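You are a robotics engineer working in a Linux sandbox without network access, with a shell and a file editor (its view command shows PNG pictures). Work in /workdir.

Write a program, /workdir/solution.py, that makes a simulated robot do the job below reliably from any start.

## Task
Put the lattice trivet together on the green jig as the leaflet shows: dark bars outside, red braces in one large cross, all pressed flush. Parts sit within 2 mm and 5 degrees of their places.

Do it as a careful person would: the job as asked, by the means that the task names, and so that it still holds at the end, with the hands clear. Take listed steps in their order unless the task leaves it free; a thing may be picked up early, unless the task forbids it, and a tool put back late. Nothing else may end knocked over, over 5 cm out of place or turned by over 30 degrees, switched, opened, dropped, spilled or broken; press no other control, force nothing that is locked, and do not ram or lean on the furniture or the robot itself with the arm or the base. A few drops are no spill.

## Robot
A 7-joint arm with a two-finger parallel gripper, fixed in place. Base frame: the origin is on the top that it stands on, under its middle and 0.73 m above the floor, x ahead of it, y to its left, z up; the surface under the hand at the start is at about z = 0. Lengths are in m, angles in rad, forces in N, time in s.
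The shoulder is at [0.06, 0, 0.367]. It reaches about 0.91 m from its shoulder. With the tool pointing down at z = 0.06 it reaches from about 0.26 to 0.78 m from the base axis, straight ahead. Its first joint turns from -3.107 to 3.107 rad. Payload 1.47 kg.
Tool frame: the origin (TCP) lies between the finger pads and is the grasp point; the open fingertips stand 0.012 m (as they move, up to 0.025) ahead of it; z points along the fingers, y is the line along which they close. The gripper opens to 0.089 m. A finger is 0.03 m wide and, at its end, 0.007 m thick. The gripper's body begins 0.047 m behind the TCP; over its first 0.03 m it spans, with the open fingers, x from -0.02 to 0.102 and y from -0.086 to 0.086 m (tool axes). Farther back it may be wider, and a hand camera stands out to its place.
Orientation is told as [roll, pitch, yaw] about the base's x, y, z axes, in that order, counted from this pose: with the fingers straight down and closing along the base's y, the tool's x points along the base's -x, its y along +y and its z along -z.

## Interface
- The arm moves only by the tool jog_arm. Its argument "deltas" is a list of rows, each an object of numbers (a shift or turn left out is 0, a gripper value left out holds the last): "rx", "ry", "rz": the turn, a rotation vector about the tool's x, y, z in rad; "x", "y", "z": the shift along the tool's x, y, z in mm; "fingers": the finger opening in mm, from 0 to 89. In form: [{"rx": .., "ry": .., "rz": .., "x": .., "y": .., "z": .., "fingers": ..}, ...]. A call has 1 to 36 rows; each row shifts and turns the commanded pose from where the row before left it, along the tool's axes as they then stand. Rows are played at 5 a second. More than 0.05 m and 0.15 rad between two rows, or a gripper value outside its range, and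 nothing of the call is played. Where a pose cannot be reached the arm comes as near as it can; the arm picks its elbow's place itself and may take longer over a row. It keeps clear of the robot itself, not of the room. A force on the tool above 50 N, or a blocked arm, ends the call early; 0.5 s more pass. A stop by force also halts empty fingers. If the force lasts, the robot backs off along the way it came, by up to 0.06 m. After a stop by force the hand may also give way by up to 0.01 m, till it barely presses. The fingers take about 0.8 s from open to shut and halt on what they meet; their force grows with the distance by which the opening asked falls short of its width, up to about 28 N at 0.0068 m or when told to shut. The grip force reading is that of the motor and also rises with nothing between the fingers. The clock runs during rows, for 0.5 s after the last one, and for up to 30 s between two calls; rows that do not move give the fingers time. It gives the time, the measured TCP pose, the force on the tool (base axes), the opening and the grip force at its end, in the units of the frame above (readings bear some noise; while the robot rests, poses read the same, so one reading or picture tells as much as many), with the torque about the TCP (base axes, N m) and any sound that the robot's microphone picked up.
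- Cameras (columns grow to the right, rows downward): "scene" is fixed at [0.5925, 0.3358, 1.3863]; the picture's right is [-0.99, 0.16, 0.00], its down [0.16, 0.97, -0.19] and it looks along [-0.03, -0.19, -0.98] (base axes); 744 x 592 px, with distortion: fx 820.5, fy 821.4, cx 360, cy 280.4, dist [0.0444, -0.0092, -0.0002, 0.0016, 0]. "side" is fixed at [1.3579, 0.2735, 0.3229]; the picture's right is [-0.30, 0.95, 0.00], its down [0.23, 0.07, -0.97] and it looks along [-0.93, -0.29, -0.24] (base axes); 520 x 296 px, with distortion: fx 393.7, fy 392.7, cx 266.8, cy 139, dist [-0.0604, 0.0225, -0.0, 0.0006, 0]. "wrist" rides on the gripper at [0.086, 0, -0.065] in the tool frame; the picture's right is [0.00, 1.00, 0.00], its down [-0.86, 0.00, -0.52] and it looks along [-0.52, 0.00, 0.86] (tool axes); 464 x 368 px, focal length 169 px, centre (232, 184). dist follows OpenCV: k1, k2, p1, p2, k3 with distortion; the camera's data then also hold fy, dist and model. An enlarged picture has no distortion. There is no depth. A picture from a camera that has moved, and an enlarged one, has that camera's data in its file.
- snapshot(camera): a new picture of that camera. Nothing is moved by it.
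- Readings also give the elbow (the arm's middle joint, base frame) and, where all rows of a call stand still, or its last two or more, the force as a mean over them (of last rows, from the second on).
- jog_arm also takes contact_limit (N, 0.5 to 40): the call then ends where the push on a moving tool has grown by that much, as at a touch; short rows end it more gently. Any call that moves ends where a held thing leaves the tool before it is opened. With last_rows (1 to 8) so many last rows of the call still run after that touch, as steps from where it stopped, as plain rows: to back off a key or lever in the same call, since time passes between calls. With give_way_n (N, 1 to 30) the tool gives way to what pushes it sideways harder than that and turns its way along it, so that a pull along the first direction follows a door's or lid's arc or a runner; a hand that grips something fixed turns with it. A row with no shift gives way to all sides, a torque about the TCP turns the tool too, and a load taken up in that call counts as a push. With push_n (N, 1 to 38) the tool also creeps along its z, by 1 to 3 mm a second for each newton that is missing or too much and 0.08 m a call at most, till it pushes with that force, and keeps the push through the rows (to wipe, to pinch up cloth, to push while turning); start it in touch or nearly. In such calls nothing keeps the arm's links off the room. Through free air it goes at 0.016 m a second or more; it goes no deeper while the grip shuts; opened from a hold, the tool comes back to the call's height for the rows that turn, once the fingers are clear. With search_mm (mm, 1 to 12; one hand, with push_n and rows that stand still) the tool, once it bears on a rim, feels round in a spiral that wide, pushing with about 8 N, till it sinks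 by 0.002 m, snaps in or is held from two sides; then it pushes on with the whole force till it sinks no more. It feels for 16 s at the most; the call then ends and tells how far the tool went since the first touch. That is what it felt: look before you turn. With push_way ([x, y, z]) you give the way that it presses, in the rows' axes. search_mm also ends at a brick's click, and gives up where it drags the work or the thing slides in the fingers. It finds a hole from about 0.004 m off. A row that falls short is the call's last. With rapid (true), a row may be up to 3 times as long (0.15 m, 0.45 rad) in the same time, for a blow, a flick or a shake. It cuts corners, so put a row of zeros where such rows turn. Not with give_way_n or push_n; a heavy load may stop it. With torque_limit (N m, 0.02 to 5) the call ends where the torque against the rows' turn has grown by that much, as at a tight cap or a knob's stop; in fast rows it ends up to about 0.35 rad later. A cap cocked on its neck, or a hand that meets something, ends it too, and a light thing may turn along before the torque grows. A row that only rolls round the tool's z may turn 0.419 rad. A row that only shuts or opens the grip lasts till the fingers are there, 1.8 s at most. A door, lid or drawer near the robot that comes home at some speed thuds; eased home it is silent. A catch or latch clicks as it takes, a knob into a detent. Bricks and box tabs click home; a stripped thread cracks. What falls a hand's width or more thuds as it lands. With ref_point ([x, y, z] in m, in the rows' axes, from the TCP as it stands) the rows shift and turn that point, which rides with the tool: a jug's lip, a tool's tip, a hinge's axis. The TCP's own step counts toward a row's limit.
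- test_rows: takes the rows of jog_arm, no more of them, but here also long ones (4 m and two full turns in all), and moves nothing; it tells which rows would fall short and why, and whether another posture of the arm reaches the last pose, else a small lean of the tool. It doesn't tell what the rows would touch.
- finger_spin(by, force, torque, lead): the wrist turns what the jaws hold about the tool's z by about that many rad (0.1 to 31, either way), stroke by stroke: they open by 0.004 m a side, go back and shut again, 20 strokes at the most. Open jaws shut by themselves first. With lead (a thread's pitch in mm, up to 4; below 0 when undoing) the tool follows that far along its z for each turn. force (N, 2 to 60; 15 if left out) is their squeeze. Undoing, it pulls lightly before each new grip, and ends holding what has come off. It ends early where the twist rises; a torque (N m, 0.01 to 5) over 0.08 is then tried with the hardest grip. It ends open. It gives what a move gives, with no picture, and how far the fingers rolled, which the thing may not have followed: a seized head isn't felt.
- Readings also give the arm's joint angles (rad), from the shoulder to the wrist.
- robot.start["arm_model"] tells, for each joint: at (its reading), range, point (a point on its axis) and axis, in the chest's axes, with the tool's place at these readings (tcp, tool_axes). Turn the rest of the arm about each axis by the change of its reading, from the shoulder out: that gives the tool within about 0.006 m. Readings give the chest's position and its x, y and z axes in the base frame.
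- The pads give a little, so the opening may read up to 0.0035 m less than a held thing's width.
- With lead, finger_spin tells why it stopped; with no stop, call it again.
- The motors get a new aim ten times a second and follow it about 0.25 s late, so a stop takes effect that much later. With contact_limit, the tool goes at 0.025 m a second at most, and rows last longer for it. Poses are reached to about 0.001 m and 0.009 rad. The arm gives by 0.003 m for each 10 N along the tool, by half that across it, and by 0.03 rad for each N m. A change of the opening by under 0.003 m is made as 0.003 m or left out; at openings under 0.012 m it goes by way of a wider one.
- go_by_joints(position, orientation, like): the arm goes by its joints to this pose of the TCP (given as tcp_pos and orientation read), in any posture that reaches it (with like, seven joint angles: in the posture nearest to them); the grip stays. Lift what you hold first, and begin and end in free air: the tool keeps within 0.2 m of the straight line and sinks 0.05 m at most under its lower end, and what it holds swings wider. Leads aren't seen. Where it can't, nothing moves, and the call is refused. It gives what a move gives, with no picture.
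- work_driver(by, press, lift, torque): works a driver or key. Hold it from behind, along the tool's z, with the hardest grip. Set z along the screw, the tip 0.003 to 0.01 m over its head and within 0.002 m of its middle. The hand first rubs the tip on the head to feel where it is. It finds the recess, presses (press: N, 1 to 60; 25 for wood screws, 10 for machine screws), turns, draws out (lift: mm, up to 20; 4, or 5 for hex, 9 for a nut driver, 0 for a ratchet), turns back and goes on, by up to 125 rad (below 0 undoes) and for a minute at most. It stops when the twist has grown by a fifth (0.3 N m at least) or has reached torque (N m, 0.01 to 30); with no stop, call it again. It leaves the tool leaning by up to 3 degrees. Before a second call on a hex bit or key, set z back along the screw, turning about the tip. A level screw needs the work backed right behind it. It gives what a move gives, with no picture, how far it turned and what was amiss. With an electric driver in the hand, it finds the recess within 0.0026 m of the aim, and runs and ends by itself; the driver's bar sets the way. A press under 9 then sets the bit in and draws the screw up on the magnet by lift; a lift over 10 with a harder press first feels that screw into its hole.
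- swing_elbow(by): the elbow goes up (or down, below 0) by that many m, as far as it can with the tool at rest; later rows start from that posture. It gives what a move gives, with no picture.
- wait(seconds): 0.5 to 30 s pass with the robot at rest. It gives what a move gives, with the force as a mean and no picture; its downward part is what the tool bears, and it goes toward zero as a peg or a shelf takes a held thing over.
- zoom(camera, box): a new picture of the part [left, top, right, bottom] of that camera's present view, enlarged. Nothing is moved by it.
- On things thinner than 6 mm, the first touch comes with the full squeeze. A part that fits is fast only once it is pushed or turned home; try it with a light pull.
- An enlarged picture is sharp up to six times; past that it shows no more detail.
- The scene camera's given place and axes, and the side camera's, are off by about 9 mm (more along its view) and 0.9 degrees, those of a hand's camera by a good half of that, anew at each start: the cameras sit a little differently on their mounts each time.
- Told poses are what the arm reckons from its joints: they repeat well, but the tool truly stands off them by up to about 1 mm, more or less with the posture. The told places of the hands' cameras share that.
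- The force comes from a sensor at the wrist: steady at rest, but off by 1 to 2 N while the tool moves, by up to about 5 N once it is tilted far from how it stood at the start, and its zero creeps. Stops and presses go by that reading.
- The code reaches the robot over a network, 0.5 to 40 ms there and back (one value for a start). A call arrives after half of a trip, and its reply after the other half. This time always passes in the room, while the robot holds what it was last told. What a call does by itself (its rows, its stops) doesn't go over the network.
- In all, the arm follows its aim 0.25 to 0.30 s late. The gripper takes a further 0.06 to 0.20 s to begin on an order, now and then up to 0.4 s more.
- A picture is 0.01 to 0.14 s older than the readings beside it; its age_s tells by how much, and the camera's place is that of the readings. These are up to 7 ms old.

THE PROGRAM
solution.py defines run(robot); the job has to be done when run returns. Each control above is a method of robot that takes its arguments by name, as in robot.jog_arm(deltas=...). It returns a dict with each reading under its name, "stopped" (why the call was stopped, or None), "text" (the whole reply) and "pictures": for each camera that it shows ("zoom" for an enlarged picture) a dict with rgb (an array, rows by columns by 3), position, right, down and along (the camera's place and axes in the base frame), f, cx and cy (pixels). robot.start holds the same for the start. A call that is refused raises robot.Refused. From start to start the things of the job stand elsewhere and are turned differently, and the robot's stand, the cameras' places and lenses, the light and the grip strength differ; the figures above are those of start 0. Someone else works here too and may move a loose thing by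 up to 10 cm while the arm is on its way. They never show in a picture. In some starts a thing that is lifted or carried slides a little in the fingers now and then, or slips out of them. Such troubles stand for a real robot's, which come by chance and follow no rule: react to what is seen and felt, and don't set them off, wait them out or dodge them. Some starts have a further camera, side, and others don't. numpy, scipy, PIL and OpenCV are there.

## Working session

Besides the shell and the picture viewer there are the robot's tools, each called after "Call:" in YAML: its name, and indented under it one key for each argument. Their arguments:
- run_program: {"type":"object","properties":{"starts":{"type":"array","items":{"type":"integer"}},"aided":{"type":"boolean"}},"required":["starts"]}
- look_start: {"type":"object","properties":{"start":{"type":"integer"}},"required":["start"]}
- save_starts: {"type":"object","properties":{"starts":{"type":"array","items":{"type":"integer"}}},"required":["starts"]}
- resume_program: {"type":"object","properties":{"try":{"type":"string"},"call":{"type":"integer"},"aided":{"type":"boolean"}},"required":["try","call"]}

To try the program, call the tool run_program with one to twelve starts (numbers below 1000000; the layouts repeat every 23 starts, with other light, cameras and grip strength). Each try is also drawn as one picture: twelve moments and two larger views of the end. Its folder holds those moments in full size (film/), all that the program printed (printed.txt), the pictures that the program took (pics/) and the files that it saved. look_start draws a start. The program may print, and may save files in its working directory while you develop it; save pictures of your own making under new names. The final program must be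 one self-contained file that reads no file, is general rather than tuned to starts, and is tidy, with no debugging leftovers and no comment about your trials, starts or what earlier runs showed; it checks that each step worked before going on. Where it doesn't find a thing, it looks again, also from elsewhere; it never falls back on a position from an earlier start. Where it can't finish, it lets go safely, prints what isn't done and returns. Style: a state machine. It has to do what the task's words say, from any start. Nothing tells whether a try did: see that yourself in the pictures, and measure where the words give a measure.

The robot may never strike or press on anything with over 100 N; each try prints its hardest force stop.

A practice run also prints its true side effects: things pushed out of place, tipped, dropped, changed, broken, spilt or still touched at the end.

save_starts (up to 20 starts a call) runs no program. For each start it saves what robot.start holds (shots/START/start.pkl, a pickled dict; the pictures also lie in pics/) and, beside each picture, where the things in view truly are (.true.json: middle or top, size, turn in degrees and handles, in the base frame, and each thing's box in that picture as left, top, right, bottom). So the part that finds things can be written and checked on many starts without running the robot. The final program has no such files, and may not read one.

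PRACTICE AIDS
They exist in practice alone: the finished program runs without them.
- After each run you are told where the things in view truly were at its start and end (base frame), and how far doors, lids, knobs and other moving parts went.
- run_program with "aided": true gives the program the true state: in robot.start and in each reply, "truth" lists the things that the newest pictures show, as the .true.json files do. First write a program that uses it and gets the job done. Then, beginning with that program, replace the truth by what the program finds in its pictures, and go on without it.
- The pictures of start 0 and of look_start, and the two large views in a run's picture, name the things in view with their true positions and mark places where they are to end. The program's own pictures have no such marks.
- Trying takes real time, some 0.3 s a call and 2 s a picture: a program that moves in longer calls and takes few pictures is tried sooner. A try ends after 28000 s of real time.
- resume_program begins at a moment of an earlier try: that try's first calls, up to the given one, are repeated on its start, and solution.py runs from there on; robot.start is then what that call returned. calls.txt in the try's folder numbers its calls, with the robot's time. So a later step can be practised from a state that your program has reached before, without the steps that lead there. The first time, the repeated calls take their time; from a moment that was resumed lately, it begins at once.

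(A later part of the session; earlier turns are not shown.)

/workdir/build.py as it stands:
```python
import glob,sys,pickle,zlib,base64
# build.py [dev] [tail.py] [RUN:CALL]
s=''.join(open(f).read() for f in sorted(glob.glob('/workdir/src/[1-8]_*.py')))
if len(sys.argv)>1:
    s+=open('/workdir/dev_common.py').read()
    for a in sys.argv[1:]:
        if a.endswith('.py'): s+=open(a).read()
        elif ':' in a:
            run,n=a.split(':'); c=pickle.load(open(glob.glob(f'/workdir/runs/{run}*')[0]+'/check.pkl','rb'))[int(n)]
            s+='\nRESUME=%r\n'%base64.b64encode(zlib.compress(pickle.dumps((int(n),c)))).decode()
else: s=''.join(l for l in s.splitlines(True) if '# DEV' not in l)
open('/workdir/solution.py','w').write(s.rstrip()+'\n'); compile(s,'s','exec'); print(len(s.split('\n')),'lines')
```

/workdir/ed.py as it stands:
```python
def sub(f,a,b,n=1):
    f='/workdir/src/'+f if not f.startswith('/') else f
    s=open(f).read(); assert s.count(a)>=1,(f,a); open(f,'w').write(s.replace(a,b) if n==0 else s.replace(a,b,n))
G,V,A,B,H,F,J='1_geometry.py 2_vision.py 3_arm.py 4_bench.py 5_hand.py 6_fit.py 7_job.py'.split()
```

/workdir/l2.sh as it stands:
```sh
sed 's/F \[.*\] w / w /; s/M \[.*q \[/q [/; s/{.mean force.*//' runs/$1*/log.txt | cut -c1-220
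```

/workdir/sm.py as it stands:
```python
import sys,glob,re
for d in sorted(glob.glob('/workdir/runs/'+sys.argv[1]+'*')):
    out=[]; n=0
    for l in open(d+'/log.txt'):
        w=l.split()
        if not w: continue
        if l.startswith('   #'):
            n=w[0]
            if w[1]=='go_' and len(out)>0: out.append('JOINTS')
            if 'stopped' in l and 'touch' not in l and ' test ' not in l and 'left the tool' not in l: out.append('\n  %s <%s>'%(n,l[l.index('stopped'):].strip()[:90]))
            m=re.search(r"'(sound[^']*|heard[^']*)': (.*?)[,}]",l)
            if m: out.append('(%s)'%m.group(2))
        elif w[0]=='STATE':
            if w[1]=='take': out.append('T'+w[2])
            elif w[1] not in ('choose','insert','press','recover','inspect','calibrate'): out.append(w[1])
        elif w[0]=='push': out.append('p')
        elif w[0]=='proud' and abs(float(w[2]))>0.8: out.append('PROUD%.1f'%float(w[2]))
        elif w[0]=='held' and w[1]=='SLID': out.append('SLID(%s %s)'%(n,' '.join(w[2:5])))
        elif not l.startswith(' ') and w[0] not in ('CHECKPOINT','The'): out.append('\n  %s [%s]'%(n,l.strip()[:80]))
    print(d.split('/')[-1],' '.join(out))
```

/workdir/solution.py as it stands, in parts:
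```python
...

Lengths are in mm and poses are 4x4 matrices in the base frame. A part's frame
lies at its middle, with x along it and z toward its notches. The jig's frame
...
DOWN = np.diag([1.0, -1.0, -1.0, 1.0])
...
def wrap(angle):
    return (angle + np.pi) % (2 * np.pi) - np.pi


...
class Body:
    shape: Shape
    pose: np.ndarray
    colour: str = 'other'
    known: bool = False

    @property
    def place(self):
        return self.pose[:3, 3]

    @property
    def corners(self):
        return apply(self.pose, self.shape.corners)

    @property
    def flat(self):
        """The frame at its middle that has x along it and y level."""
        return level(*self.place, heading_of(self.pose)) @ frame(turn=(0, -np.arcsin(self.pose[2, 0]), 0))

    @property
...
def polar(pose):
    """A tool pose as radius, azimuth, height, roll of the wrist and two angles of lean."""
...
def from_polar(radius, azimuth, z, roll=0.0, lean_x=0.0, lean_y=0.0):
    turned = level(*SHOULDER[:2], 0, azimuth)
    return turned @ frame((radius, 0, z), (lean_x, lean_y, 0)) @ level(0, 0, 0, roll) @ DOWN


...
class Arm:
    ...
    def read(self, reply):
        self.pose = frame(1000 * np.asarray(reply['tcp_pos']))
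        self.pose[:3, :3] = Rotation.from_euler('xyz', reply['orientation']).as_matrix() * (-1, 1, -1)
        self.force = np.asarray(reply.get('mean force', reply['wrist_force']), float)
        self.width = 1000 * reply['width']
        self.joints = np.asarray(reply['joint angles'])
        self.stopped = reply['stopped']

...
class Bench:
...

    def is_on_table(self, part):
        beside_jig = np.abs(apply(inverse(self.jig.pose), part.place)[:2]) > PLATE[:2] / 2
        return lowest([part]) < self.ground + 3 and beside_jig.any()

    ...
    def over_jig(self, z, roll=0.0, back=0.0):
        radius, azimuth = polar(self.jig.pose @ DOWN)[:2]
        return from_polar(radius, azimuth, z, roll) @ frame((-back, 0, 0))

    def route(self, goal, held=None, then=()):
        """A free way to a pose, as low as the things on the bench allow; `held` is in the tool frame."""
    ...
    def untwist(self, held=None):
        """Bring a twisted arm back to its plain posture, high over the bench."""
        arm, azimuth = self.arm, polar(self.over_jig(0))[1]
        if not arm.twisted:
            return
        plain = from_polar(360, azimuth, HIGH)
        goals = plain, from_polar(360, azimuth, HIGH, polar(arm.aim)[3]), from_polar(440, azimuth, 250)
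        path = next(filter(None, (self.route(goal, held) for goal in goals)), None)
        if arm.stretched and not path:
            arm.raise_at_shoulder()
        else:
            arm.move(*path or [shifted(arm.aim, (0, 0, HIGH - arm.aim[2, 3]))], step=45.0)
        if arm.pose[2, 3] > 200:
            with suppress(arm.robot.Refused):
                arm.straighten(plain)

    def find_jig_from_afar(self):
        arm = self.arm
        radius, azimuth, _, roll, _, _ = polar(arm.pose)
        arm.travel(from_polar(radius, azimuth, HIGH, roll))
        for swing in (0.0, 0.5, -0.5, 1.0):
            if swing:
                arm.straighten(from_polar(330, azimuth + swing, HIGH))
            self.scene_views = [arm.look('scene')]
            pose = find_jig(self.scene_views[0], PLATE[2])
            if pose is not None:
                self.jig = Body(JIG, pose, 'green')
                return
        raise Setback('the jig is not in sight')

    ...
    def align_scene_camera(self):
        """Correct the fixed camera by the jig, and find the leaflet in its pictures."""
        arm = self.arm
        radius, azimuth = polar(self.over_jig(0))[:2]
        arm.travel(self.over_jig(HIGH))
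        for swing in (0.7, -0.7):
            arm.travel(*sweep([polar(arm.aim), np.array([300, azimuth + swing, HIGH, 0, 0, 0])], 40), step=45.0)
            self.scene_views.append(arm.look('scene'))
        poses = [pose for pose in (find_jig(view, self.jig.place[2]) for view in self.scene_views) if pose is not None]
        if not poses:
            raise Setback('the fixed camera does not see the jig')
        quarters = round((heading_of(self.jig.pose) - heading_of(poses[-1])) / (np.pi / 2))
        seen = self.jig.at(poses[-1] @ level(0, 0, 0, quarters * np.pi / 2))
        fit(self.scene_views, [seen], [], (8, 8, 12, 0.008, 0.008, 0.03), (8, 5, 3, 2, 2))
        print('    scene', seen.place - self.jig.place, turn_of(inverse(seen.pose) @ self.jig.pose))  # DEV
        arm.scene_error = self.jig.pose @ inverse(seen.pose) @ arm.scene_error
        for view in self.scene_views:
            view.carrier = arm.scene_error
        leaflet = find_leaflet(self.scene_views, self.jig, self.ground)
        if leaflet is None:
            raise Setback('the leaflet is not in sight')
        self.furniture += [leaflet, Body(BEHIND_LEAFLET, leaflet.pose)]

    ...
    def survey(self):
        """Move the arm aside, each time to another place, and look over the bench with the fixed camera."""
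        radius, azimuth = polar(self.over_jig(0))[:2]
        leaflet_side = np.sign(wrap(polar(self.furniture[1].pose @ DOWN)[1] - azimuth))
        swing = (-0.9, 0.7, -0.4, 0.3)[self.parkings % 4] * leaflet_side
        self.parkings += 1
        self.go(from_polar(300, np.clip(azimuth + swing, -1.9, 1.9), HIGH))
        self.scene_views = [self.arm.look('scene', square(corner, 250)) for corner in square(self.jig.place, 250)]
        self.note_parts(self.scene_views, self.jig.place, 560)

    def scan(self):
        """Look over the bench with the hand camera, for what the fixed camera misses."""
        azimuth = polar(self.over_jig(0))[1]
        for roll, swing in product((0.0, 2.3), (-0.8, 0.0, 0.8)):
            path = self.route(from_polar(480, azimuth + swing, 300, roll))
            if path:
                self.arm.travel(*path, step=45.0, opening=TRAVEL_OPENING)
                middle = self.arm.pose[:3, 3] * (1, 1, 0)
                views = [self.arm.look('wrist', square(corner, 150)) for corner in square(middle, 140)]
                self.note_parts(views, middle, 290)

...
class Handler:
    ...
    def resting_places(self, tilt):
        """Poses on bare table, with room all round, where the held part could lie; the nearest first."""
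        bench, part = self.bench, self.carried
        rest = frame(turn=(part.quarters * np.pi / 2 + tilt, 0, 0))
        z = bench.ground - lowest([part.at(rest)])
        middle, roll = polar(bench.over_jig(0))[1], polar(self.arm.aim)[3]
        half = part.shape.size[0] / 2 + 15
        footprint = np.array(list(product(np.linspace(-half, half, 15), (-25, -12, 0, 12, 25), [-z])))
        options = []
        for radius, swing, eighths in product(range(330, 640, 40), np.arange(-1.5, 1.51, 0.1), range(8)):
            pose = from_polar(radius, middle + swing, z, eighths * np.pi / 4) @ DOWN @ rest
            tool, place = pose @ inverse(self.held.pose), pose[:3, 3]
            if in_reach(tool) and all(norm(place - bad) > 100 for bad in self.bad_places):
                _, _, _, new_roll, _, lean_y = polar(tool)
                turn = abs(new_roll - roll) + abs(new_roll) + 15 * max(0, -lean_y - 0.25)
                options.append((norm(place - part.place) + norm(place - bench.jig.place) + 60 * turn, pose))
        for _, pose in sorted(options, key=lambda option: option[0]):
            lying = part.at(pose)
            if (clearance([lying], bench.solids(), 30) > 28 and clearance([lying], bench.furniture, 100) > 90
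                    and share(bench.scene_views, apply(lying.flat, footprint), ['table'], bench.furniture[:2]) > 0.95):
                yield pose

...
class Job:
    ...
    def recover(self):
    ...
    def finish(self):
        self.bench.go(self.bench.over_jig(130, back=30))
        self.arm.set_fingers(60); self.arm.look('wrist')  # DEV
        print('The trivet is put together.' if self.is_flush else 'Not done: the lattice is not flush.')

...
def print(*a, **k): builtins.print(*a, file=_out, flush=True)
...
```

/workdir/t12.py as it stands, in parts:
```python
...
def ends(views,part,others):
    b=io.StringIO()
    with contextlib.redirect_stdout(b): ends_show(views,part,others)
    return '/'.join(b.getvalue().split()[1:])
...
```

Call:
run_program:
  starts: [92,93,94,95,96,97,98,99,100,101,102,103]

```text
start 92: the program ran to its end; ended at 989 s after 657 calls; force stops 0; side effects: none; picture: runs/044_start92/film.png
truly, at the start (base frame, m): 
truly, at the end (base frame, m): dark lattice bar middle [0.5, -0.076, 0.02], turned -180.0 degrees; dark lattice bar middle [0.422, 0.002, 0.02], turned -90.0 degrees; pale lattice bar middle [0.5, -0.024, 0.02], turned 0.0 degrees; pale lattice bar middle [0.474, 0.002, 0.02], turned -90.0 degrees; pale lattice bar middle [0.5, 0.028, 0.02], turned -180.0 degrees; pale lattice bar middle [0.526, 0.002, 0.02], turned -90.0 degrees; dark lattice bar middle [0.5, 0.08, 0.02], turned -180.0 degrees; dark lattice bar middle [0.578, 0.002, 0.02], turned 90.0 degrees; corner brace middle [0.448, 0.054, 0.02], turned -45.0 degrees; corner brace middle [0.448, -0.05, 0.02], turned 45.0 degrees; corner brace middle [0.553, -0.05, 0.02], turned -45.0 degrees; corner brace middle [0.553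, 0.054, 0.02], turned 45.0 degrees; notched centre brace middle [0.501, 0.002, 0.02], turned -135.0 degrees; notched centre brace middle [0.501, 0.002, 0.02], turned 135.0 degrees; leaflet middle [0.547, -0.343, 0.133], turned 179.0 degrees
placed 14 real 726 cpu 54 calls 657 pics 187 t 989

start 93: the program ran to its end; ended at 956 s after 627 calls; force stops 0; side effects: none; picture: runs/044_start93/film.png
truly, at the start (base frame, m): 
truly, at the end (base frame, m): 
placed 14 real 733 cpu 56 calls 627 pics 197 t 956

start 94: the program ran to its end; ended at 1320 s after 856 calls; force stops 0; side effects: none; picture: runs/044_start94/film.png
truly, at the start (base frame, m): 
truly, at the end (base frame, m): dark lattice bar middle [0.62, -0.088, 0.02], turned -45.0 degrees; dark lattice bar middle [0.509, -0.088, 0.02], turned 45.0 degrees; pale lattice bar middle [0.583, -0.124, 0.02], turned 135.0 degrees; pale lattice bar middle [0.546, -0.125, 0.02], turned -135.0 degrees; pale lattice bar middle [0.546, -0.161, 0.02], turned 135.0 degrees; pale lattice bar middle [0.583, -0.161, 0.02], turned -135.0 degrees; dark lattice bar middle [0.509, -0.198, 0.02], turned 135.0 degrees; dark lattice bar middle [0.62, -0.198, 0.02], turned -135.0 degrees; corner brace middle [0.565, -0.07, 0.02], turned 90.0 degrees; corner brace middle [0.638, -0.143, 0.02], turned 180.0 degrees; corner brace middle [0.565, -0.217, 0.02], turned 90.0 degrees; corner brace middle [0.491, -0.143, 0.02], turned -179.0 degrees; notched centre brace middle [0.565, -0.143, 0.02], turned 0.0 degrees; notched centre brace middle [0.565, -0.143, 0.02], turned -90.0 degrees; leaflet middle [0.824, 0.05, 0.133], turned -51.0 degrees
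placed 14 real 936 cpu 81 calls 856 pics 237 t 1320

start 95: the program ran to its end; ended at 955 s after 622 calls; force stops 0; side effects: none; picture: runs/044_start95/film.png
truly, at the start (base frame, m): 
truly, at the end (base frame, m): dark lattice bar middle [0.5, -0.076, 0.02], turned -180.0 degrees; dark lattice bar middle [0.422, 0.002, 0.02], turned 90.0 degrees; pale lattice bar middle [0.5, -0.024, 0.02], turned 0.0 degrees; pale lattice bar middle [0.474, 0.002, 0.02], turned -90.0 degrees; pale lattice bar middle [0.5, 0.028, 0.02], turned -180.0 degrees; pale lattice bar middle [0.526, 0.002, 0.02], turned -90.0 degrees; dark lattice bar middle [0.5, 0.08, 0.02], turned -180.0 degrees; dark lattice bar middle [0.578, 0.002, 0.02], turned -90.0 degrees; corner brace middle [0.553, 0.054, 0.02], turned -134.0 degrees; corner brace middle [0.448, 0.054, 0.02], turned 135.0 degrees; corner brace middle [0.553, -0.05, 0.02], turned -46.0 degrees; corner brace middle [0.448, -0.05, 0.02], turned 45.0 degrees; notched centre brace middle [0.501, 0.002, 0.02], turned -135.0 degrees; notched centre brace middle [0.501, 0.002, 0.02], turned 135.0 degrees; leaflet middle [0.464, -0.331, 0.133], turned 179.0 degrees
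placed 14 real 745 cpu 49 calls 622 pics 186 t 954

start 96: the program ran to its end; ended at 959 s after 657 calls; force stops 0; side effects: none; picture: runs/044_start96/film.png
truly, at the start (base frame, m): 
truly, at the end (base frame, m): 
placed 14 real 762 cpu 55 calls 657 pics 210 t 958

start 97: the program ran to its end; ended at 916 s after 580 calls; force stops 0; side effects: none; picture: runs/044_start97/film.png
truly, at the start (base frame, m): 
truly, at the end (base frame, m): 
placed 14 real 705 cpu 44 calls 580 pics 171 t 915

start 98: the program ran to its end; ended at 878 s after 574 calls; force stops 0; side effects: none; picture: runs/044_start98/film.png
truly, at the start (base frame, m): 
truly, at the end (base frame, m): 
placed 14 real 661 cpu 45 calls 574 pics 171 t 877

start 99: the program ran to its end; ended at 854 s after 575 calls; force stops 0; side effects: none; picture: runs/044_start99/film.png
truly, at the start (base frame, m): 
truly, at the end (base frame, m): 
placed 14 real 638 cpu 47 calls 575 pics 175 t 854

start 100: the program ran to its end; ended at 935 s after 614 calls; force stops 0; side effects: none; picture: runs/044_start100/film.png
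truly, at the start (base frame, m): 
truly, at the end (base frame, m): 
placed 14 real 691 cpu 49 calls 614 pics 184 t 935

start 101: the program ran to its end; ended at 960 s after 631 calls; force stops 0; side effects: none; picture: runs/044_start101/film.png
truly, at the start (base frame, m): 
truly, at the end (base frame, m): dark lattice bar middle [0.3, -0.337, 0.02], turned 135.0 degrees; dark lattice bar middle [0.3, -0.226, 0.02], turned 45.0 degrees; pale lattice bar middle [0.337, -0.3, 0.02], turned 135.0 degrees; pale lattice bar middle [0.337, -0.263, 0.02], turned -135.0 degrees; pale lattice bar middle [0.374, -0.263, 0.02], turned -45.0 degrees; pale lattice bar middle [0.374, -0.3, 0.02], turned -135.0 degrees; dark lattice bar middle [0.411, -0.226, 0.02], turned -45.0 degrees; dark lattice bar middle [0.411, -0.337, 0.02], turned -135.0 degrees; corner brace middle [0.429, -0.282, 0.02], turned 0.0 degrees; corner brace middle [0.355, -0.208, 0.02], turned 89.0 degrees; corner brace middle [0.355, -0.356, 0.02], turned -90.0 degrees; corner brace middle [0.281, -0.281, 0.02], turned 1.0 degrees; notched centre brace middle [0.355, -0.282, 0.02], turned 0.0 degrees; notched centre brace middle [0.355, -0.282, 0.02], turned 90.0 degrees; leaflet middle [0.116, -0.484, 0.133], turned 135.0 degrees
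placed 14 real 716 cpu 57 calls 631 pics 189 t 959

start 102: the program ran to its end; ended at 1043 s after 672 calls; force stops 0; side effects: none; picture: runs/044_start102/film.png
truly, at the start (base frame, m): 
truly, at the end (base frame, m): dark lattice bar middle [0.4, -0.376, 0.02], turned -180.0 degrees; dark lattice bar middle [0.322, -0.298, 0.02], turned -90.0 degrees; pale lattice bar middle [0.4, -0.324, 0.02], turned -180.0 degrees; pale lattice bar middle [0.374, -0.298, 0.02], turned -90.0 degrees; pale lattice bar middle [0.4, -0.272, 0.02], turned 0.0 degrees; pale lattice bar middle [0.426, -0.298, 0.02], turned -90.0 degrees; dark lattice bar middle [0.4, -0.22, 0.02], turned 180.0 degrees; dark lattice bar middle [0.478, -0.298, 0.02], turned -90.0 degrees; corner brace middle [0.453, -0.35, 0.02], turned 135.0 degrees; corner brace middle [0.453, -0.247, 0.02], turned 45.0 degrees; corner brace middle [0.348, -0.246, 0.02], turned -45.0 degrees; corner brace middle [0.349, -0.35, 0.02], turned 45.0 degrees; notched centre brace middle [0.401, -0.298, 0.02], turned 45.0 degrees; notched centre brace middle [0.401, -0.298, 0.02], turned 135.0 degrees; leaflet middle [0.394, -0.621, 0.133], turned 176.0 degrees
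placed 14 real 744 cpu 59 calls 672 pics 205 t 1042

start 103: the program ran to its end; ended at 923 s after 615 calls; force stops 0; side effects: none; picture: runs/044_start103/film.png
truly, at the start (base frame, m): 
truly, at the end (base frame, m): 
placed 14 real 681 cpu 49 calls 615 pics 186 t 922
```

```bash
cd /workdir && python3 sm.py 044 | cut -c1-260; cat > ends.py <<'E'
import glob,sys,cv2,numpy as np
ims=[]
for d in sorted(glob.glob(f'/workdir/runs/{sys.argv[1]}_*'),key=lambda s:int(s.split('start')[1])):
    im=cv2.imread(d+'/film.png'); h,w=im.shape[:2]
    t=cv2.resize(im[600:,700:1220],None,fx=0.62,fy=0.62,interpolation=cv2.INTER_AREA) if len(sys.argv)<3 else cv2.resize(im[600:,60:580],None,fx=0.62,fy=0.62,interpolation=cv2.INTER_AREA)
    cv2.putText(t,d.split('_')[-1],(4,16),0,0.55,(0,255,255),2); ims.append(t)
while len(ims)%4: ims.append(ims[0]*0)
cv2.imwrite('/workdir/pics/ends.png',np.vstack([np.hstack(ims[i:i+4]) for i in range(0,len(ims),4)]))
E
python3 ends.py 044
```

```text
044_start100 survey T0 T1 set_down T1 p p T2 T3 p T4 T5 set_down T5 T6 p T7 p T8 JOINTS T9 set_down T9 T10 T11 
  #425 [Setback: the part is not where it was.] survey T11 T12 T13 set_down T13 press_all finish 
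  #613 [placed 14 real 691 cpu 49 calls 614 pics 184 t 935]
044_start101 survey T0 JOINTS T1 set_down T1 T2 T3 set_down T3 T4 T5 set_down 
  #250 <stopped in row 2: the arm was blocked (arm near the robot's body); the commanded pose is n> 
  #250 [Setback: the arm did not arrive (stopped in row 2: the arm was blocked (arm near] set_down SLID(#253 0.52 0.97 21.32) T5 T6 p p T7 set_down T7 p T8 T9 T10 p T11 T12 set_down T12 T13 make_room T13 set_down T13 press_all finish 
  #630 [placed 14 real 716 cpu 57 calls 631 pics 189 t 959]
044_start102 survey JOINTS rescue T0 set_down press_all JOINTS T0 p p T1 p T2 JOINTS T3 set_down T3 T4 T5 T6 search JOINTS T7 p T8 T9 p T10 T11 T12 T13 find_again survey roll_over T13 find_again survey roll_over T13 set_down roll_over JOINTS T13 press_all fini
  #671 [placed 14 real 744 cpu 59 calls 672 pics 205 t 1042]
044_start103 survey T0 T1 set_down T1 p T2 set_down T2 JOINTS T3 T4 p T5 set_down T5 T6 p T7 set_down T7 T8 T9 p p p T10 T11 T12 set_down T12 T13 press_all finish 
  #614 [placed 14 real 681 cpu 49 calls 615 pics 186 t 922]
044_start92 survey JOINTS T0 JOINTS T1 p p p T2 T3 T4 rescue T5 set_down press_all JOINTS T5 T6 T7 set_down T7 p T8 p T9 T10 p T11 T12 T13 set_down T13 press_all finish 
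  #656 [placed 14 real 726 cpu 54 calls 657 pics 187 t 989]
044_start93 survey JOINTS T0 rescue T1 set_down press_all JOINTS T1 T2 T3 set_down T3 T4 T5 T6 T7 T8 p rescue survey T9 T10 T11 T12 T13 JOINTS press_all finish 
  #626 [placed 14 real 733 cpu 56 calls 627 pics 197 t 956]
044_start94 survey JOINTS T0 
  #58 [Setback: the part has slipped out of the fingers.] rescue T0 set_down 
  #89 [Setback: the part has slipped out of the fingers.] rescue T0 set_down press_all JOINTS T0 
  #136 [Setback: the part is not where it was.] survey T0 p T1 T2 p JOINTS T3 T4 T5 make_room set_down T5 find_again survey T5 T6 set_down T6 p p p T7 p p T8 p T9 set_down T9 
  #518 [Setback: the part has slipped out of the fingers.] rescue T9 set_down press_all roll_over T9 set_down roll_over JOINTS T9 T10 T11 T12 T13 press_all finish 
  #855 [placed 14 real 936 cpu 81 calls 856 pics 237 t 1320]
044_start95 survey JOINTS T0 T1 p p p T2 JOINTS T3 set_down T3 T4 T5 set_down T5 T6 T7 set_down T7 T8 JOINTS T9 set_down T9 T10 T11 T12 T13 set_down T13 press_all finish 
  #621 [placed 14 real 745 cpu 49 calls 622 pics 186 t 954]
044_start96 survey T0 
  #40 [Setback: the part is not where it was.] survey T0 p p T1 
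  #107 [Setback: the part has slipped out of the fingers.] survey T1 set_down T1 p T2 set_down T2 T3 
  #237 [Setback: the part has slipped out of the fingers.] survey T3 set_down JOINTS T3 T4 T5 p T6 T7 set_down T7 T8 T9 T10 T11 T12 T13 press_all finish 
  #656 [placed 14 real 762 cpu 55 calls 657 pics 210 t 958]
044_start97 survey T0 p T1 p p p T2 T3 T4 T5 set_down T5 T6 T7 p T8 T9 set_down T9 T10 p T11 set_down T11 T12 p T13 press_all finish 
  #579 [placed 14 real 705 cpu 44 calls 580 pics 171 t 915]
044_start98 survey T0 T1 T2 p T3 T4 p p T5 set_down T5 T6 T7 T8 T9 set_down T9 T10 T11 p T12 T13 set_down T13 press_all finish 
  #573 [placed 14 real 661 cpu 45 calls 574 pics 171 t 877]
044_start99 survey T0 T1 p p T2 JOINTS rescue survey T3 p T4 p JOINTS T5 T6 p T7 p T8 T9 T10 T11 T12 T13 set_down T13 press_all finish 
  #574 [placed 14 real 638 cpu 47 calls 575 pics 175 t 854]
```

View /workdir/pics/ends.png

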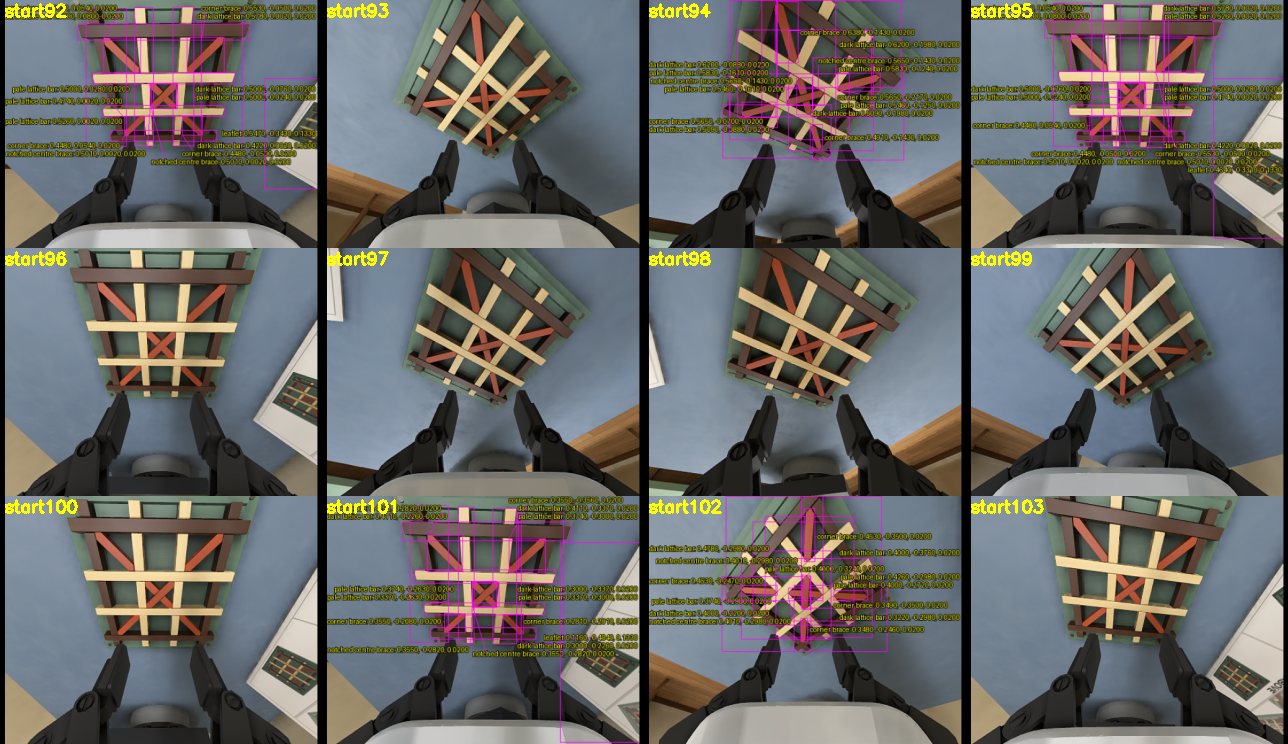

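```bash
cd /workdir && grep -B14 -A8 "#250 " runs/044_start101/log.txt | cut -c1-260 | sed 's/{.mean force.*//'; for s in 102 92 93 99; do echo == $s; grep -B9 "STATE rescue" runs/044_start$s/log.txt | grep "id \|refit\|Setback" | cut -c1-120; grep "stray at" runs/044_start$s/log.txt | cut -c1-140; done
```

```text
    refit dark 0.91 0.001 1.0 [ 0.239 -0.212  0.273]
STATE choose 5
CHECKPOINT 238
STATE take 5
   #240 jog n14  [252.9  46.1  66. ] F [0.0, -0.1, 0.8] w 24.1 M [0.04, 0.0, 0.0] q [-0.5  0.   0.6  3.1 -0.5  0.2 -0. ] t 323.4  
    grasp [195.501   0.229  31.579   0.406  -0.051   0.12 ] 24 [54.655 -0.015 23.306]
    refit dark 1.0 0.008 1.0 [ 0.161 -0.656  0.092]
   #243 jog n12  [253.   45.3  47.6] F [-0.1, 0.0, 0.9] w 24.1 M [0.01, -0.01, 0.0] q [-0.3  0.2  0.3  3.  -1.   0.2  0.4] t 326.6  
   #244 jog n10 {'contact_limit': 6} [251.5  44.5  31.8] F [-0.1, 0.0, 1.0] w 24.1 M [0.02, -0.02, 0.0] q [-0.2  0.3  0.2  2.9 -1.3  0.1  0.6] t 329.1  
   #245 jog n1  [251.3  44.4  31.3] F [-0.1, 0.0, 1.1] w 11.8 M [0.02, -0.03, 0.0] q [-0.2  0.3  0.2  2.9 -1.3  0.1  0.6] t 330.2  
   #246 jog n7  [251.1  44.4  61.7] F [-0.3, 0.1, 0.7] w 11.8 M [0.01, -0.05, 0.0] q [-0.5  0.1  0.5  3.  -0.7  0.2  0.1] t 332.2  
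    held same  1.0 1.0 0.85 ends 1.0 [-52.956   0.196  30.73 ] d [-0.588  0.196  1.029] [ 0.083 -2.185  0.268]
STATE insert 5
STATE set_down 5
   #250 jog n36  [251.1  44.5  61.6] F [-0.3, 0.1, 0.3] w 11.8 M [0.01, -0.04, 0.0] q [-0.5  0.1  0.6  3.  -0.7  0.2  0.1] t 334.0 stopped in row 2: the arm was blocked (arm near the robot's body); the commanded pose is now the measured one {'stops so far': 1}
Setback: the arm did not arrive (stopped in row 2: the arm was blocked (arm near the robot's body); the commanded pose is now the measured one).
STATE recover 5
STATE set_down 5
   #252 jog n36  [481.5 -68.6  89.3] F [-0.2, -0.1, 0.7] w 11.8 M [0.02, -0.05, 0.0] q [-0.5  0.4  0.3  2.3 -0.2  0.6  0.2] t 342.6  {'stops so far': 1}
   #253 jog n6  [481.  -69.1  52.9] F [0.2, 0.0, 2.3] w 11.8 M [0.09, 0.12, -0.05] q [-0.4  0.5  0.2  2.3 -0.3  0.5  0.2] t 344.3  
    held SLID  0.52 0.97 21.32 ends 1.0 [-51.326   0.242  38.247] d [1.177 0.061 8.138] [ -0.059 136.917  -1.47 ]
   #256 jog n1  [483.9 -68.5  51.1] F [-0.2, -0.2, 1.2] w 11.8 M [0.04, -0.1, -0.01] q [-0.4  0.6  0.2  2.1 -0.2  0.7  0.2] t 345.5  {'stops so far': 1}
   #257 jog n15 {'contact_limit': 4} [484.7 -69.2  31.6] F [-0.3, -0.2, 1.4] w 11.8 M [0.06, 0.04, -0.01] q [-0.4  0.6  0.2  2.1 -0.2  0.7  0.2] t 348.6 stopped in row 13: touch {'stops so far': 1}
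== 102
    refit light 0.61 0.093 1.0 [ 0.098 -6.322  0.152]
    id dark [ 240.6 -227.9    6. ] [0.292 0.379 0.232 0.425]
    refit light 0.63 0.008 1.0 [-0.569  7.565 -0.123]
    id dark [ 241.3 -237.2    5.9] [0.302 0.41  0.268 0.38 ]
    stray at [ 245.275 -212.335   11.189] 0.0020856549063943556 [ 245.007 -211.999    8.561] [-0.001 -0.035 -0.999] 0.05028125971067246
    stray at [ 244.931 -211.717   10.528] -0.00088486322140555 [ 244.963 -211.788    8.316] [ 0.    -0.017 -1.   ] 0.048361156187983895
== 92
    id dark [180.4  97.7   6.2] [0.326 0.381 0.301 0.395]
    id dark [179.8  96.5   6.1] [0.317 0.381 0.301 0.389]
    stray at [184.723 124.482  20.621] -0.030584277498147874 [178.021 122.793   8.848] [-0.011 -0.079 -0.997] 0.03339388112443832
    stray at [184.711 122.97   19.507] 0.01911897111861303 [178.854 123.153   8.443] [ 0.002 -0.038 -0.999] 0.08325978051945729
== 93
    id dark [ 609.1 -146.3    6.2] [0.31  0.379 0.288 0.349]
    id dark [ 611.6 -142.3    5.9] [0.321 0.382 0.304 0.394]
    id red [ 547.1 -213.6    5.3] [0.359 0.687 0.329 0.582 0.897 0.67 ]
    id red [ 547.2 -210.7    5.3] [0.349 0.404 0.366 0.406 0.708 0.884]
    stray at [ 589.798 -132.694    9.68 ] 0.0010200451940778484 [ 589.599 -132.887    8.509] [0.001 0.027 1.   ] 0.07239271683619276
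    stray at [ 589.54  -132.909    9.592] -0.0006977854747979241 [ 589.743 -132.751    8.577] [-0.002  0.008  1.   ] 0.06119205536001288
== 99
    id light [ 153.8 -326.2    6.5] [0.643 0.639 0.645 0.635]
    id light [ 149.2 -341.7    6.5] [0.534 0.597 0.574 0.6  ]
```

```bash
cd /workdir && python3 build.py && cat > lint.py <<'E'
import ast,re,collections
s=open('solution.py').read(); t=ast.parse(s)
words=collections.Counter(re.findall(r'[A-Za-z_]\w*',s))
for n in ast.walk(t):
    if isinstance(n,(ast.FunctionDef,ast.ClassDef)) and words[n.name]<2: print('unused def',n.name)
    if isinstance(n,(ast.Import,ast.ImportFrom)):
        for a in n.names:
            if words[(a.asname or a.name).split('.')[0]]<2: print('unused import',a.name)
    if isinstance(n,ast.FunctionDef):
        st={x.id for x in ast.walk(n) if isinstance(x,ast.Name) and isinstance(x.ctx,ast.Store)}|{a.arg for a in n.args.args}
        ld={x.id for x in ast.walk(n) if isinstance(x,ast.Name) and isinstance(x.ctx,ast.Load)}
        for v in st-ld-{'_','self'}: print('unused var',n.name,v)
for n in t.body:
    if isinstance(n,ast.Assign):
        for x in ast.walk(n):
            if isinstance(x,ast.Name) and isinstance(x.ctx,ast.Store) and words[x.id]<2: print('unused const',x.id)
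at=collections.Counter(x.attr for x in ast.walk(t) if isinstance(x,ast.Attribute) and isinstance(x.ctx,ast.Load))
print('unread attrs',{x.attr for x in ast.walk(t) if isinstance(x,ast.Attribute) and isinstance(x.ctx,ast.Store) and not at[x.attr]})
print([ (i+1,l) for i,l in enumerate(s.split('\n')) if len(l)>120 or 'DEV' in l or l!=l.rstrip()])
print([l.strip() for l in s.split('\n') if 'print(' in l or 'open(' in l])
E
python3 lint.py; grep -n "#" solution.py; grep -n -B3 -A2 "^# ------" solution.py | grep -c "^[0-9]*-$"
```

```text
1910 lines
unused var align_scene_camera radius
unused var survey radius
unread attrs set()
[]
["print(f'Setback: {setback}.')", "print('The trivet is put together.' if self.is_flush else 'Not done: the lattice is not flush.')", "print('Not done:', ', '.join(step.name for step in self.steps[len(self.bench.placed):]) or 'moving clear')"]
28:# ---------------------------------------------------------------- geometry
277:# ---------------------------------------------------------------- vision
649:# ---------------------------------------------------------------- the arm
829:# ---------------------------------------------------------------- what is on the bench
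834:MARGIN, LEAST_MARGIN = 5.0, -1.0    # to the leaflet's shape, which is oversize
1157:# ---------------------------------------------------------------- taking and setting down
1518:# ---------------------------------------------------------------- fitting a part
1685:# ---------------------------------------------------------------- the job
1699:        self.part = None        # the loose part that is being dealt with
1700:        self.hemmed_in = None   # a part for which room is being made
1701:        self.astray = None      # a part that may lie on the jig or on other parts
1702:        self.effort = 0         # the states that have run since the last part went in
1703:        self.rounds_due = 0     # how often the whole lattice may yet be pressed to get it flush
17
```

```bash
cd /workdir && python3 - <<'E'
from ed import *
sub(B,"""    def is_on_table(self, part):""","""    @property
    def azimuth(self):
        \"\"\"The direction in which the jig lies from the shoulder.\"\"\"
        return polar(self.jig.pose @ DOWN)[1]

    def is_on_table(self, part):""")
sub(B,"arm, azimuth = self.arm, polar(self.over_jig(0))[1]","arm, azimuth = self.arm, self.azimuth")
sub(B,"""        arm = self.arm
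        radius, azimuth = polar(self.over_jig(0))[:2]
""","""        arm, azimuth = self.arm, self.azimuth
""")
sub(B,"""        radius, azimuth = polar(self.over_jig(0))[:2]
        leaflet_side = np.sign(wrap(polar(self.furniture[1].pose @ DOWN)[1] - azimuth))""","""        leaflet_side = np.sign(wrap(polar(self.furniture[1].pose @ DOWN)[1] - self.azimuth))""")
sub(B,"np.clip(azimuth + swing, -1.9, 1.9)","np.clip(self.azimuth + swing, -1.9, 1.9)")
sub(B,"""        azimuth = polar(self.over_jig(0))[1]
        for roll, swing""","""        for roll, swing""")
sub(B,"self.route(from_polar(480, azimuth + swing, 300, roll))","self.route(from_polar(480, self.azimuth + swing, 300, roll))")
sub(H,"        middle, roll = polar(bench.over_jig(0))[1], polar(self.arm.aim)[3]\n","        roll = polar(self.arm.aim)[3]\n")
sub(H,"from_polar(radius, middle + swing, z,","from_polar(radius, bench.azimuth + swing, z,")
sub(G,'''Lengths are in mm and poses''','''The job is a state machine (class Job). Its plain way is
    calibrate -> survey -> choose -> inspect -> take -> insert -> press -> choose ... -> press_all -> finish.
The other states deal with parts that are missing, hemmed in, dropped or lying the wrong way up.
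A step that has not worked raises Setback, which leads to the state recover.

Lengths are in mm and poses''')
E
python3 build.py && python3 lint.py && grep -n "over_jig(0)" solution.py; head -14 solution.py; cp -r src src_bak8
```

```text
1917 lines
unread attrs set()
[]
["print(f'Setback: {setback}.')", "print('The trivet is put together.' if self.is_flush else 'Not done: the lattice is not flush.')", "print('Not done:', ', '.join(step.name for step in self.steps[len(self.bench.placed):]) or 'moving clear')"]
925:            first, last, hub = above(self.arm.aim), above(goal), polar(self.over_jig(0))
"""Put the lattice trivet together on the green jig, in the order of the leaflet.

The job is a state machine (class Job). Its plain way is
    calibrate -> survey -> choose -> inspect -> take -> insert -> press -> choose ... -> press_all -> finish.
The other states deal with parts that are missing, hemmed in, dropped or lying the wrong way up.
A step that has not worked raises Setback, which leads to the state recover.

Lengths are in mm and poses are 4x4 matrices in the base frame. A part's frame
lies at its middle, with x along it and z toward its notches. The jig's frame
lies on the middle of its plate, with x along the lower bars.
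"""
import re
from contextlib import suppress
from dataclasses import dataclass
```

Call:
run_program:
  starts: [13,14,15,16,17,18,19,20,21,22]

```text
start 13: the program ran to its end; ended at 875 s after 563 calls; force stops 0; side effects: none; picture: runs/045_start13/film.png
truly, at the start (base frame, m): 
truly, at the end (base frame, m): 
Setback: the part is not where it was.
The trivet is put together.

start 14: the program ran to its end; ended at 840 s after 555 calls; force stops 0; side effects: none; picture: runs/045_start14/film.png
truly, at the start (base frame, m): 
truly, at the end (base frame, m): 
Setback: the part is not where it was.
The trivet is put together.

start 15: the program ran to its end; ended at 921 s after 592 calls; force stops 0; side effects: none; picture: runs/045_start15/film.png
truly, at the start (base frame, m): 
truly, at the end (base frame, m): 
The trivet is put together.

start 16: the program ran to its end; ended at 1317 s after 848 calls; force stops 0; side effects: none; picture: runs/045_start16/film.png
truly, at the start (base frame, m): 
truly, at the end (base frame, m): dark lattice bar middle [0.5, -0.026, 0.02], turned 0.0 degrees; dark lattice bar middle [0.578, 0.052, 0.02], turned -90.0 degrees; pale lattice bar middle [0.5, 0.078, 0.02], turned 0.0 degrees; pale lattice bar middle [0.474, 0.052, 0.02], turned -90.0 degrees; pale lattice bar middle [0.5, 0.026, 0.02], turned -180.0 degrees; pale lattice bar middle [0.526, 0.052, 0.02], turned -90.0 degrees; dark lattice bar middle [0.5, 0.13, 0.02], turned 180.0 degrees; dark lattice bar middle [0.422, 0.052, 0.02], turned -90.0 degrees; corner brace middle [0.448, 0.105, 0.02], turned -45.0 degrees; corner brace middle [0.552,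 0.104, 0.02], turned 46.0 degrees; corner brace middle [0.449, 0.0, 0.02], turned 45.0 degrees; corner brace middle [0.552, 0.0, 0.02], turned -46.0 degrees; notched centre brace middle [0.5, 0.052, 0.02], turned -135.0 degrees; notched centre brace middle [0.5, 0.052, 0.02], turned 135.0 degrees; leaflet middle [0.485, -0.281, 0.133], turned 180.0 degrees
Setback: the part is not where it was.
Setback: the part has slipped out of the fingers.
Setback: the part has slipped out of the fingers.
The trivet is put together.

start 17: the program ran to its end; ended at 1896 s after 1047 calls; force stops 0; side effects: none; picture: runs/045_start17/film.png
truly, at the start (base frame, m): 
truly, at the end (base frame, m): 
Setback: the upper dark bar is not flush.
Setback: a part cannot be gripped where it lies.
Setback: a part cannot be gripped where it lies.
Setback: the part has slipped out of the fingers.
The trivet is put together.

start 18: the program ran to its end; ended at 874 s after 579 calls; force stops 0; side effects: none; picture: runs/045_start18/film.png
truly, at the start (base frame, m): 
truly, at the end (base frame, m): dark lattice bar middle [0.4, -0.22, 0.02], turned 0.0 degrees; dark lattice bar middle [0.478, -0.298, 0.02], turned -90.0 degrees; pale lattice bar middle [0.4, -0.324, 0.02], turned 0.0 degrees; pale lattice bar middle [0.426, -0.298, 0.02], turned -90.0 degrees; pale lattice bar middle [0.4, -0.272, 0.02], turned 0.0 degrees; pale lattice bar middle [0.374, -0.298, 0.02], turned -90.0 degrees; dark lattice bar middle [0.4, -0.376, 0.02], turned 180.0 degrees; dark lattice bar middle [0.322, -0.298, 0.02], turned -90.0 degrees; corner brace middle [0.453, -0.35, 0.02], turned -45.0 degrees; corner brace middle [0.348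, -0.246, 0.02], turned -45.0 degrees; corner brace middle [0.452, -0.246, 0.02], turned 45.0 degrees; corner brace middle [0.348, -0.35, 0.02], turned -135.0 degrees; notched centre brace middle [0.4, -0.298, 0.02], turned 45.0 degrees; notched centre brace middle [0.4, -0.298, 0.02], turned 135.0 degrees; leaflet middle [0.337, -0.64, 0.133], turned -179.0 degrees
The trivet is put together.

start 19: the program ran to its end; ended at 895 s after 596 calls; force stops 0; side effects: none; picture: runs/045_start19/film.png
truly, at the start (base frame, m): 
truly, at the end (base frame, m): dark lattice bar middle [0.5, 0.03, 0.02], turned 0.0 degrees; dark lattice bar middle [0.578, -0.048, 0.02], turned -90.0 degrees; pale lattice bar middle [0.5, -0.074, 0.02], turned 180.0 degrees; pale lattice bar middle [0.526, -0.048, 0.02], turned -90.0 degrees; pale lattice bar middle [0.5, -0.022, 0.02], turned 180.0 degrees; pale lattice bar middle [0.474, -0.048, 0.02], turned -90.0 degrees; dark lattice bar middle [0.5, -0.126, 0.02], turned 180.0 degrees; dark lattice bar middle [0.422, -0.048, 0.02], turned -90.0 degrees; corner brace middle [0.449, 0.004, 0.02], turned 135.0 degrees; corner brace middle [0.553, -0.1, 0.02], turned -45.0 degrees; corner brace middle [0.448, -0.101, 0.02], turned -135.0 degrees; corner brace middle [0.553, 0.004, 0.02], turned 45.0 degrees; notched centre brace middle [0.5, -0.048, 0.02], turned -135.0 degrees; notched centre brace middle [0.5, -0.048, 0.02], turned 135.0 degrees; leaflet middle [0.47, -0.372, 0.133], turned -176.0 degrees
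The trivet is put together.

start 20: the program ran to its end; ended at 1029 s after 682 calls; force stops 0; side effects: none; picture: runs/045_start20/film.png
truly, at the start (base frame, m): 
truly, at the end (base frame, m): dark lattice bar middle [0.4, -0.22, 0.02], turned 180.0 degrees; dark lattice bar middle [0.478, -0.298, 0.02], turned -90.0 degrees; pale lattice bar middle [0.4, -0.324, 0.02], turned 0.0 degrees; pale lattice bar middle [0.426, -0.298, 0.02], turned -90.0 degrees; pale lattice bar middle [0.4, -0.272, 0.02], turned 0.0 degrees; pale lattice bar middle [0.374, -0.298, 0.02], turned -90.0 degrees; dark lattice bar middle [0.4, -0.376, 0.02], turned 180.0 degrees; dark lattice bar middle [0.322, -0.298, 0.02], turned -90.0 degrees; corner brace middle [0.348, -0.246, 0.02], turned -45.0 degrees; corner brace middle [0.348, -0.35, 0.02], turned -135.0 degrees; corner brace middle [0.452, -0.351, 0.02], turned -45.0 degrees; corner brace middle [0.452, -0.247, 0.02], turned 44.0 degrees; notched centre brace middle [0.4, -0.298, 0.02], turned -135.0 degrees; notched centre brace middle [0.4, -0.298, 0.02], turned 135.0 degrees; leaflet middle [0.353, -0.625, 0.133], turned -178.0 degrees
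The trivet is put together.

start 21: the program ran to its end; ended at 964 s after 643 calls; force stops 0; side effects: none; picture: runs/045_start21/film.png
truly, at the start (base frame, m): 
truly, at the end (base frame, m): dark lattice bar middle [0.45, -0.326, 0.02], turned 180.0 degrees; dark lattice bar middle [0.372, -0.248, 0.02], turned -90.0 degrees; pale lattice bar middle [0.45, -0.222, 0.02], turned 180.0 degrees; pale lattice bar middle [0.425, -0.248, 0.02], turned -90.0 degrees; pale lattice bar middle [0.45, -0.274, 0.02], turned 180.0 degrees; pale lattice bar middle [0.476, -0.248, 0.02], turned -90.0 degrees; dark lattice bar middle [0.45, -0.17, 0.02], turned 180.0 degrees; dark lattice bar middle [0.528, -0.248, 0.02], turned -90.0 degrees; corner brace middle [0.399, -0.197, 0.02], turned 135.0 degrees; corner brace middle [0.502, -0.196, 0.02], turned -135.0 degrees; corner brace middle [0.398, -0.3, 0.02], turned -135.0 degrees; corner brace middle [0.503, -0.301, 0.02], turned 135.0 degrees; notched centre brace middle [0.451, -0.248, 0.02], turned -135.0 degrees; notched centre brace middle [0.45, -0.248, 0.02], turned 135.0 degrees; leaflet middle [0.446, -0.563, 0.133], turned -177.0 degrees
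Setback: the part has slipped out of the fingers.
The trivet is put together.

start 22: the program ran to its end; ended at 989 s after 661 calls; force stops 0; side effects: none; picture: runs/045_start22/film.png
truly, at the start (base frame, m): 
truly, at the end (base frame, m): dark lattice bar middle [0.5, 0.08, 0.02], turned -180.0 degrees; dark lattice bar middle [0.422, 0.002, 0.02], turned 90.0 degrees; pale lattice bar middle [0.5, 0.028, 0.02], turned 0.0 degrees; pale lattice bar middle [0.474, 0.002, 0.02], turned -90.0 degrees; pale lattice bar middle [0.5, -0.024, 0.02], turned -180.0 degrees; pale lattice bar middle [0.526, 0.002, 0.02], turned 90.0 degrees; dark lattice bar middle [0.5, -0.076, 0.02], turned 0.0 degrees; dark lattice bar middle [0.578, 0.002, 0.02], turned -90.0 degrees; corner brace middle [0.449, -0.05, 0.02], turned 45.0 degrees; corner brace middle [0.448, 0.054, 0.02], turned -45.0 degrees; corner brace middle [0.552, 0.054, 0.02], turned -134.0 degrees; corner brace middle [0.553, -0.05, 0.02], turned 134.0 degrees; notched centre brace middle [0.5, 0.002, 0.02], turned 45.0 degrees; notched centre brace middle [0.5, 0.002, 0.02], turned 135.0 degrees; leaflet middle [0.511, -0.319, 0.133], turned 173.0 degrees
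Setback: the arm did not arrive (stopped in row 6: the arm was blocked (arm near the robot's body); the commanded pose is now the measured one).
The trivet is put together.
```

```bash
cd /workdir && python3 ends.py 045; cp solution.py final_v1.py; ls runs/045_start17; head -5 runs/045_start17/calls.txt; ls runs/045_start17/film
```

```text
calls.txt
film
film.png
pics
printed.txt
solution.py
1 1.4 s jog_arm
2 1.5 s zoom
3 5.1 s go_by_joints
4 6.7 s jog_arm
5 6.7 s zoom
00_0s.png
01_53s.png
02_95s.png
03_159s.png
04_262s.png
05_413s.png
06_595s.png
07_879s.png
08_1103s.png
09_1359s.png
10_1587s.png
11_1896s.png
```

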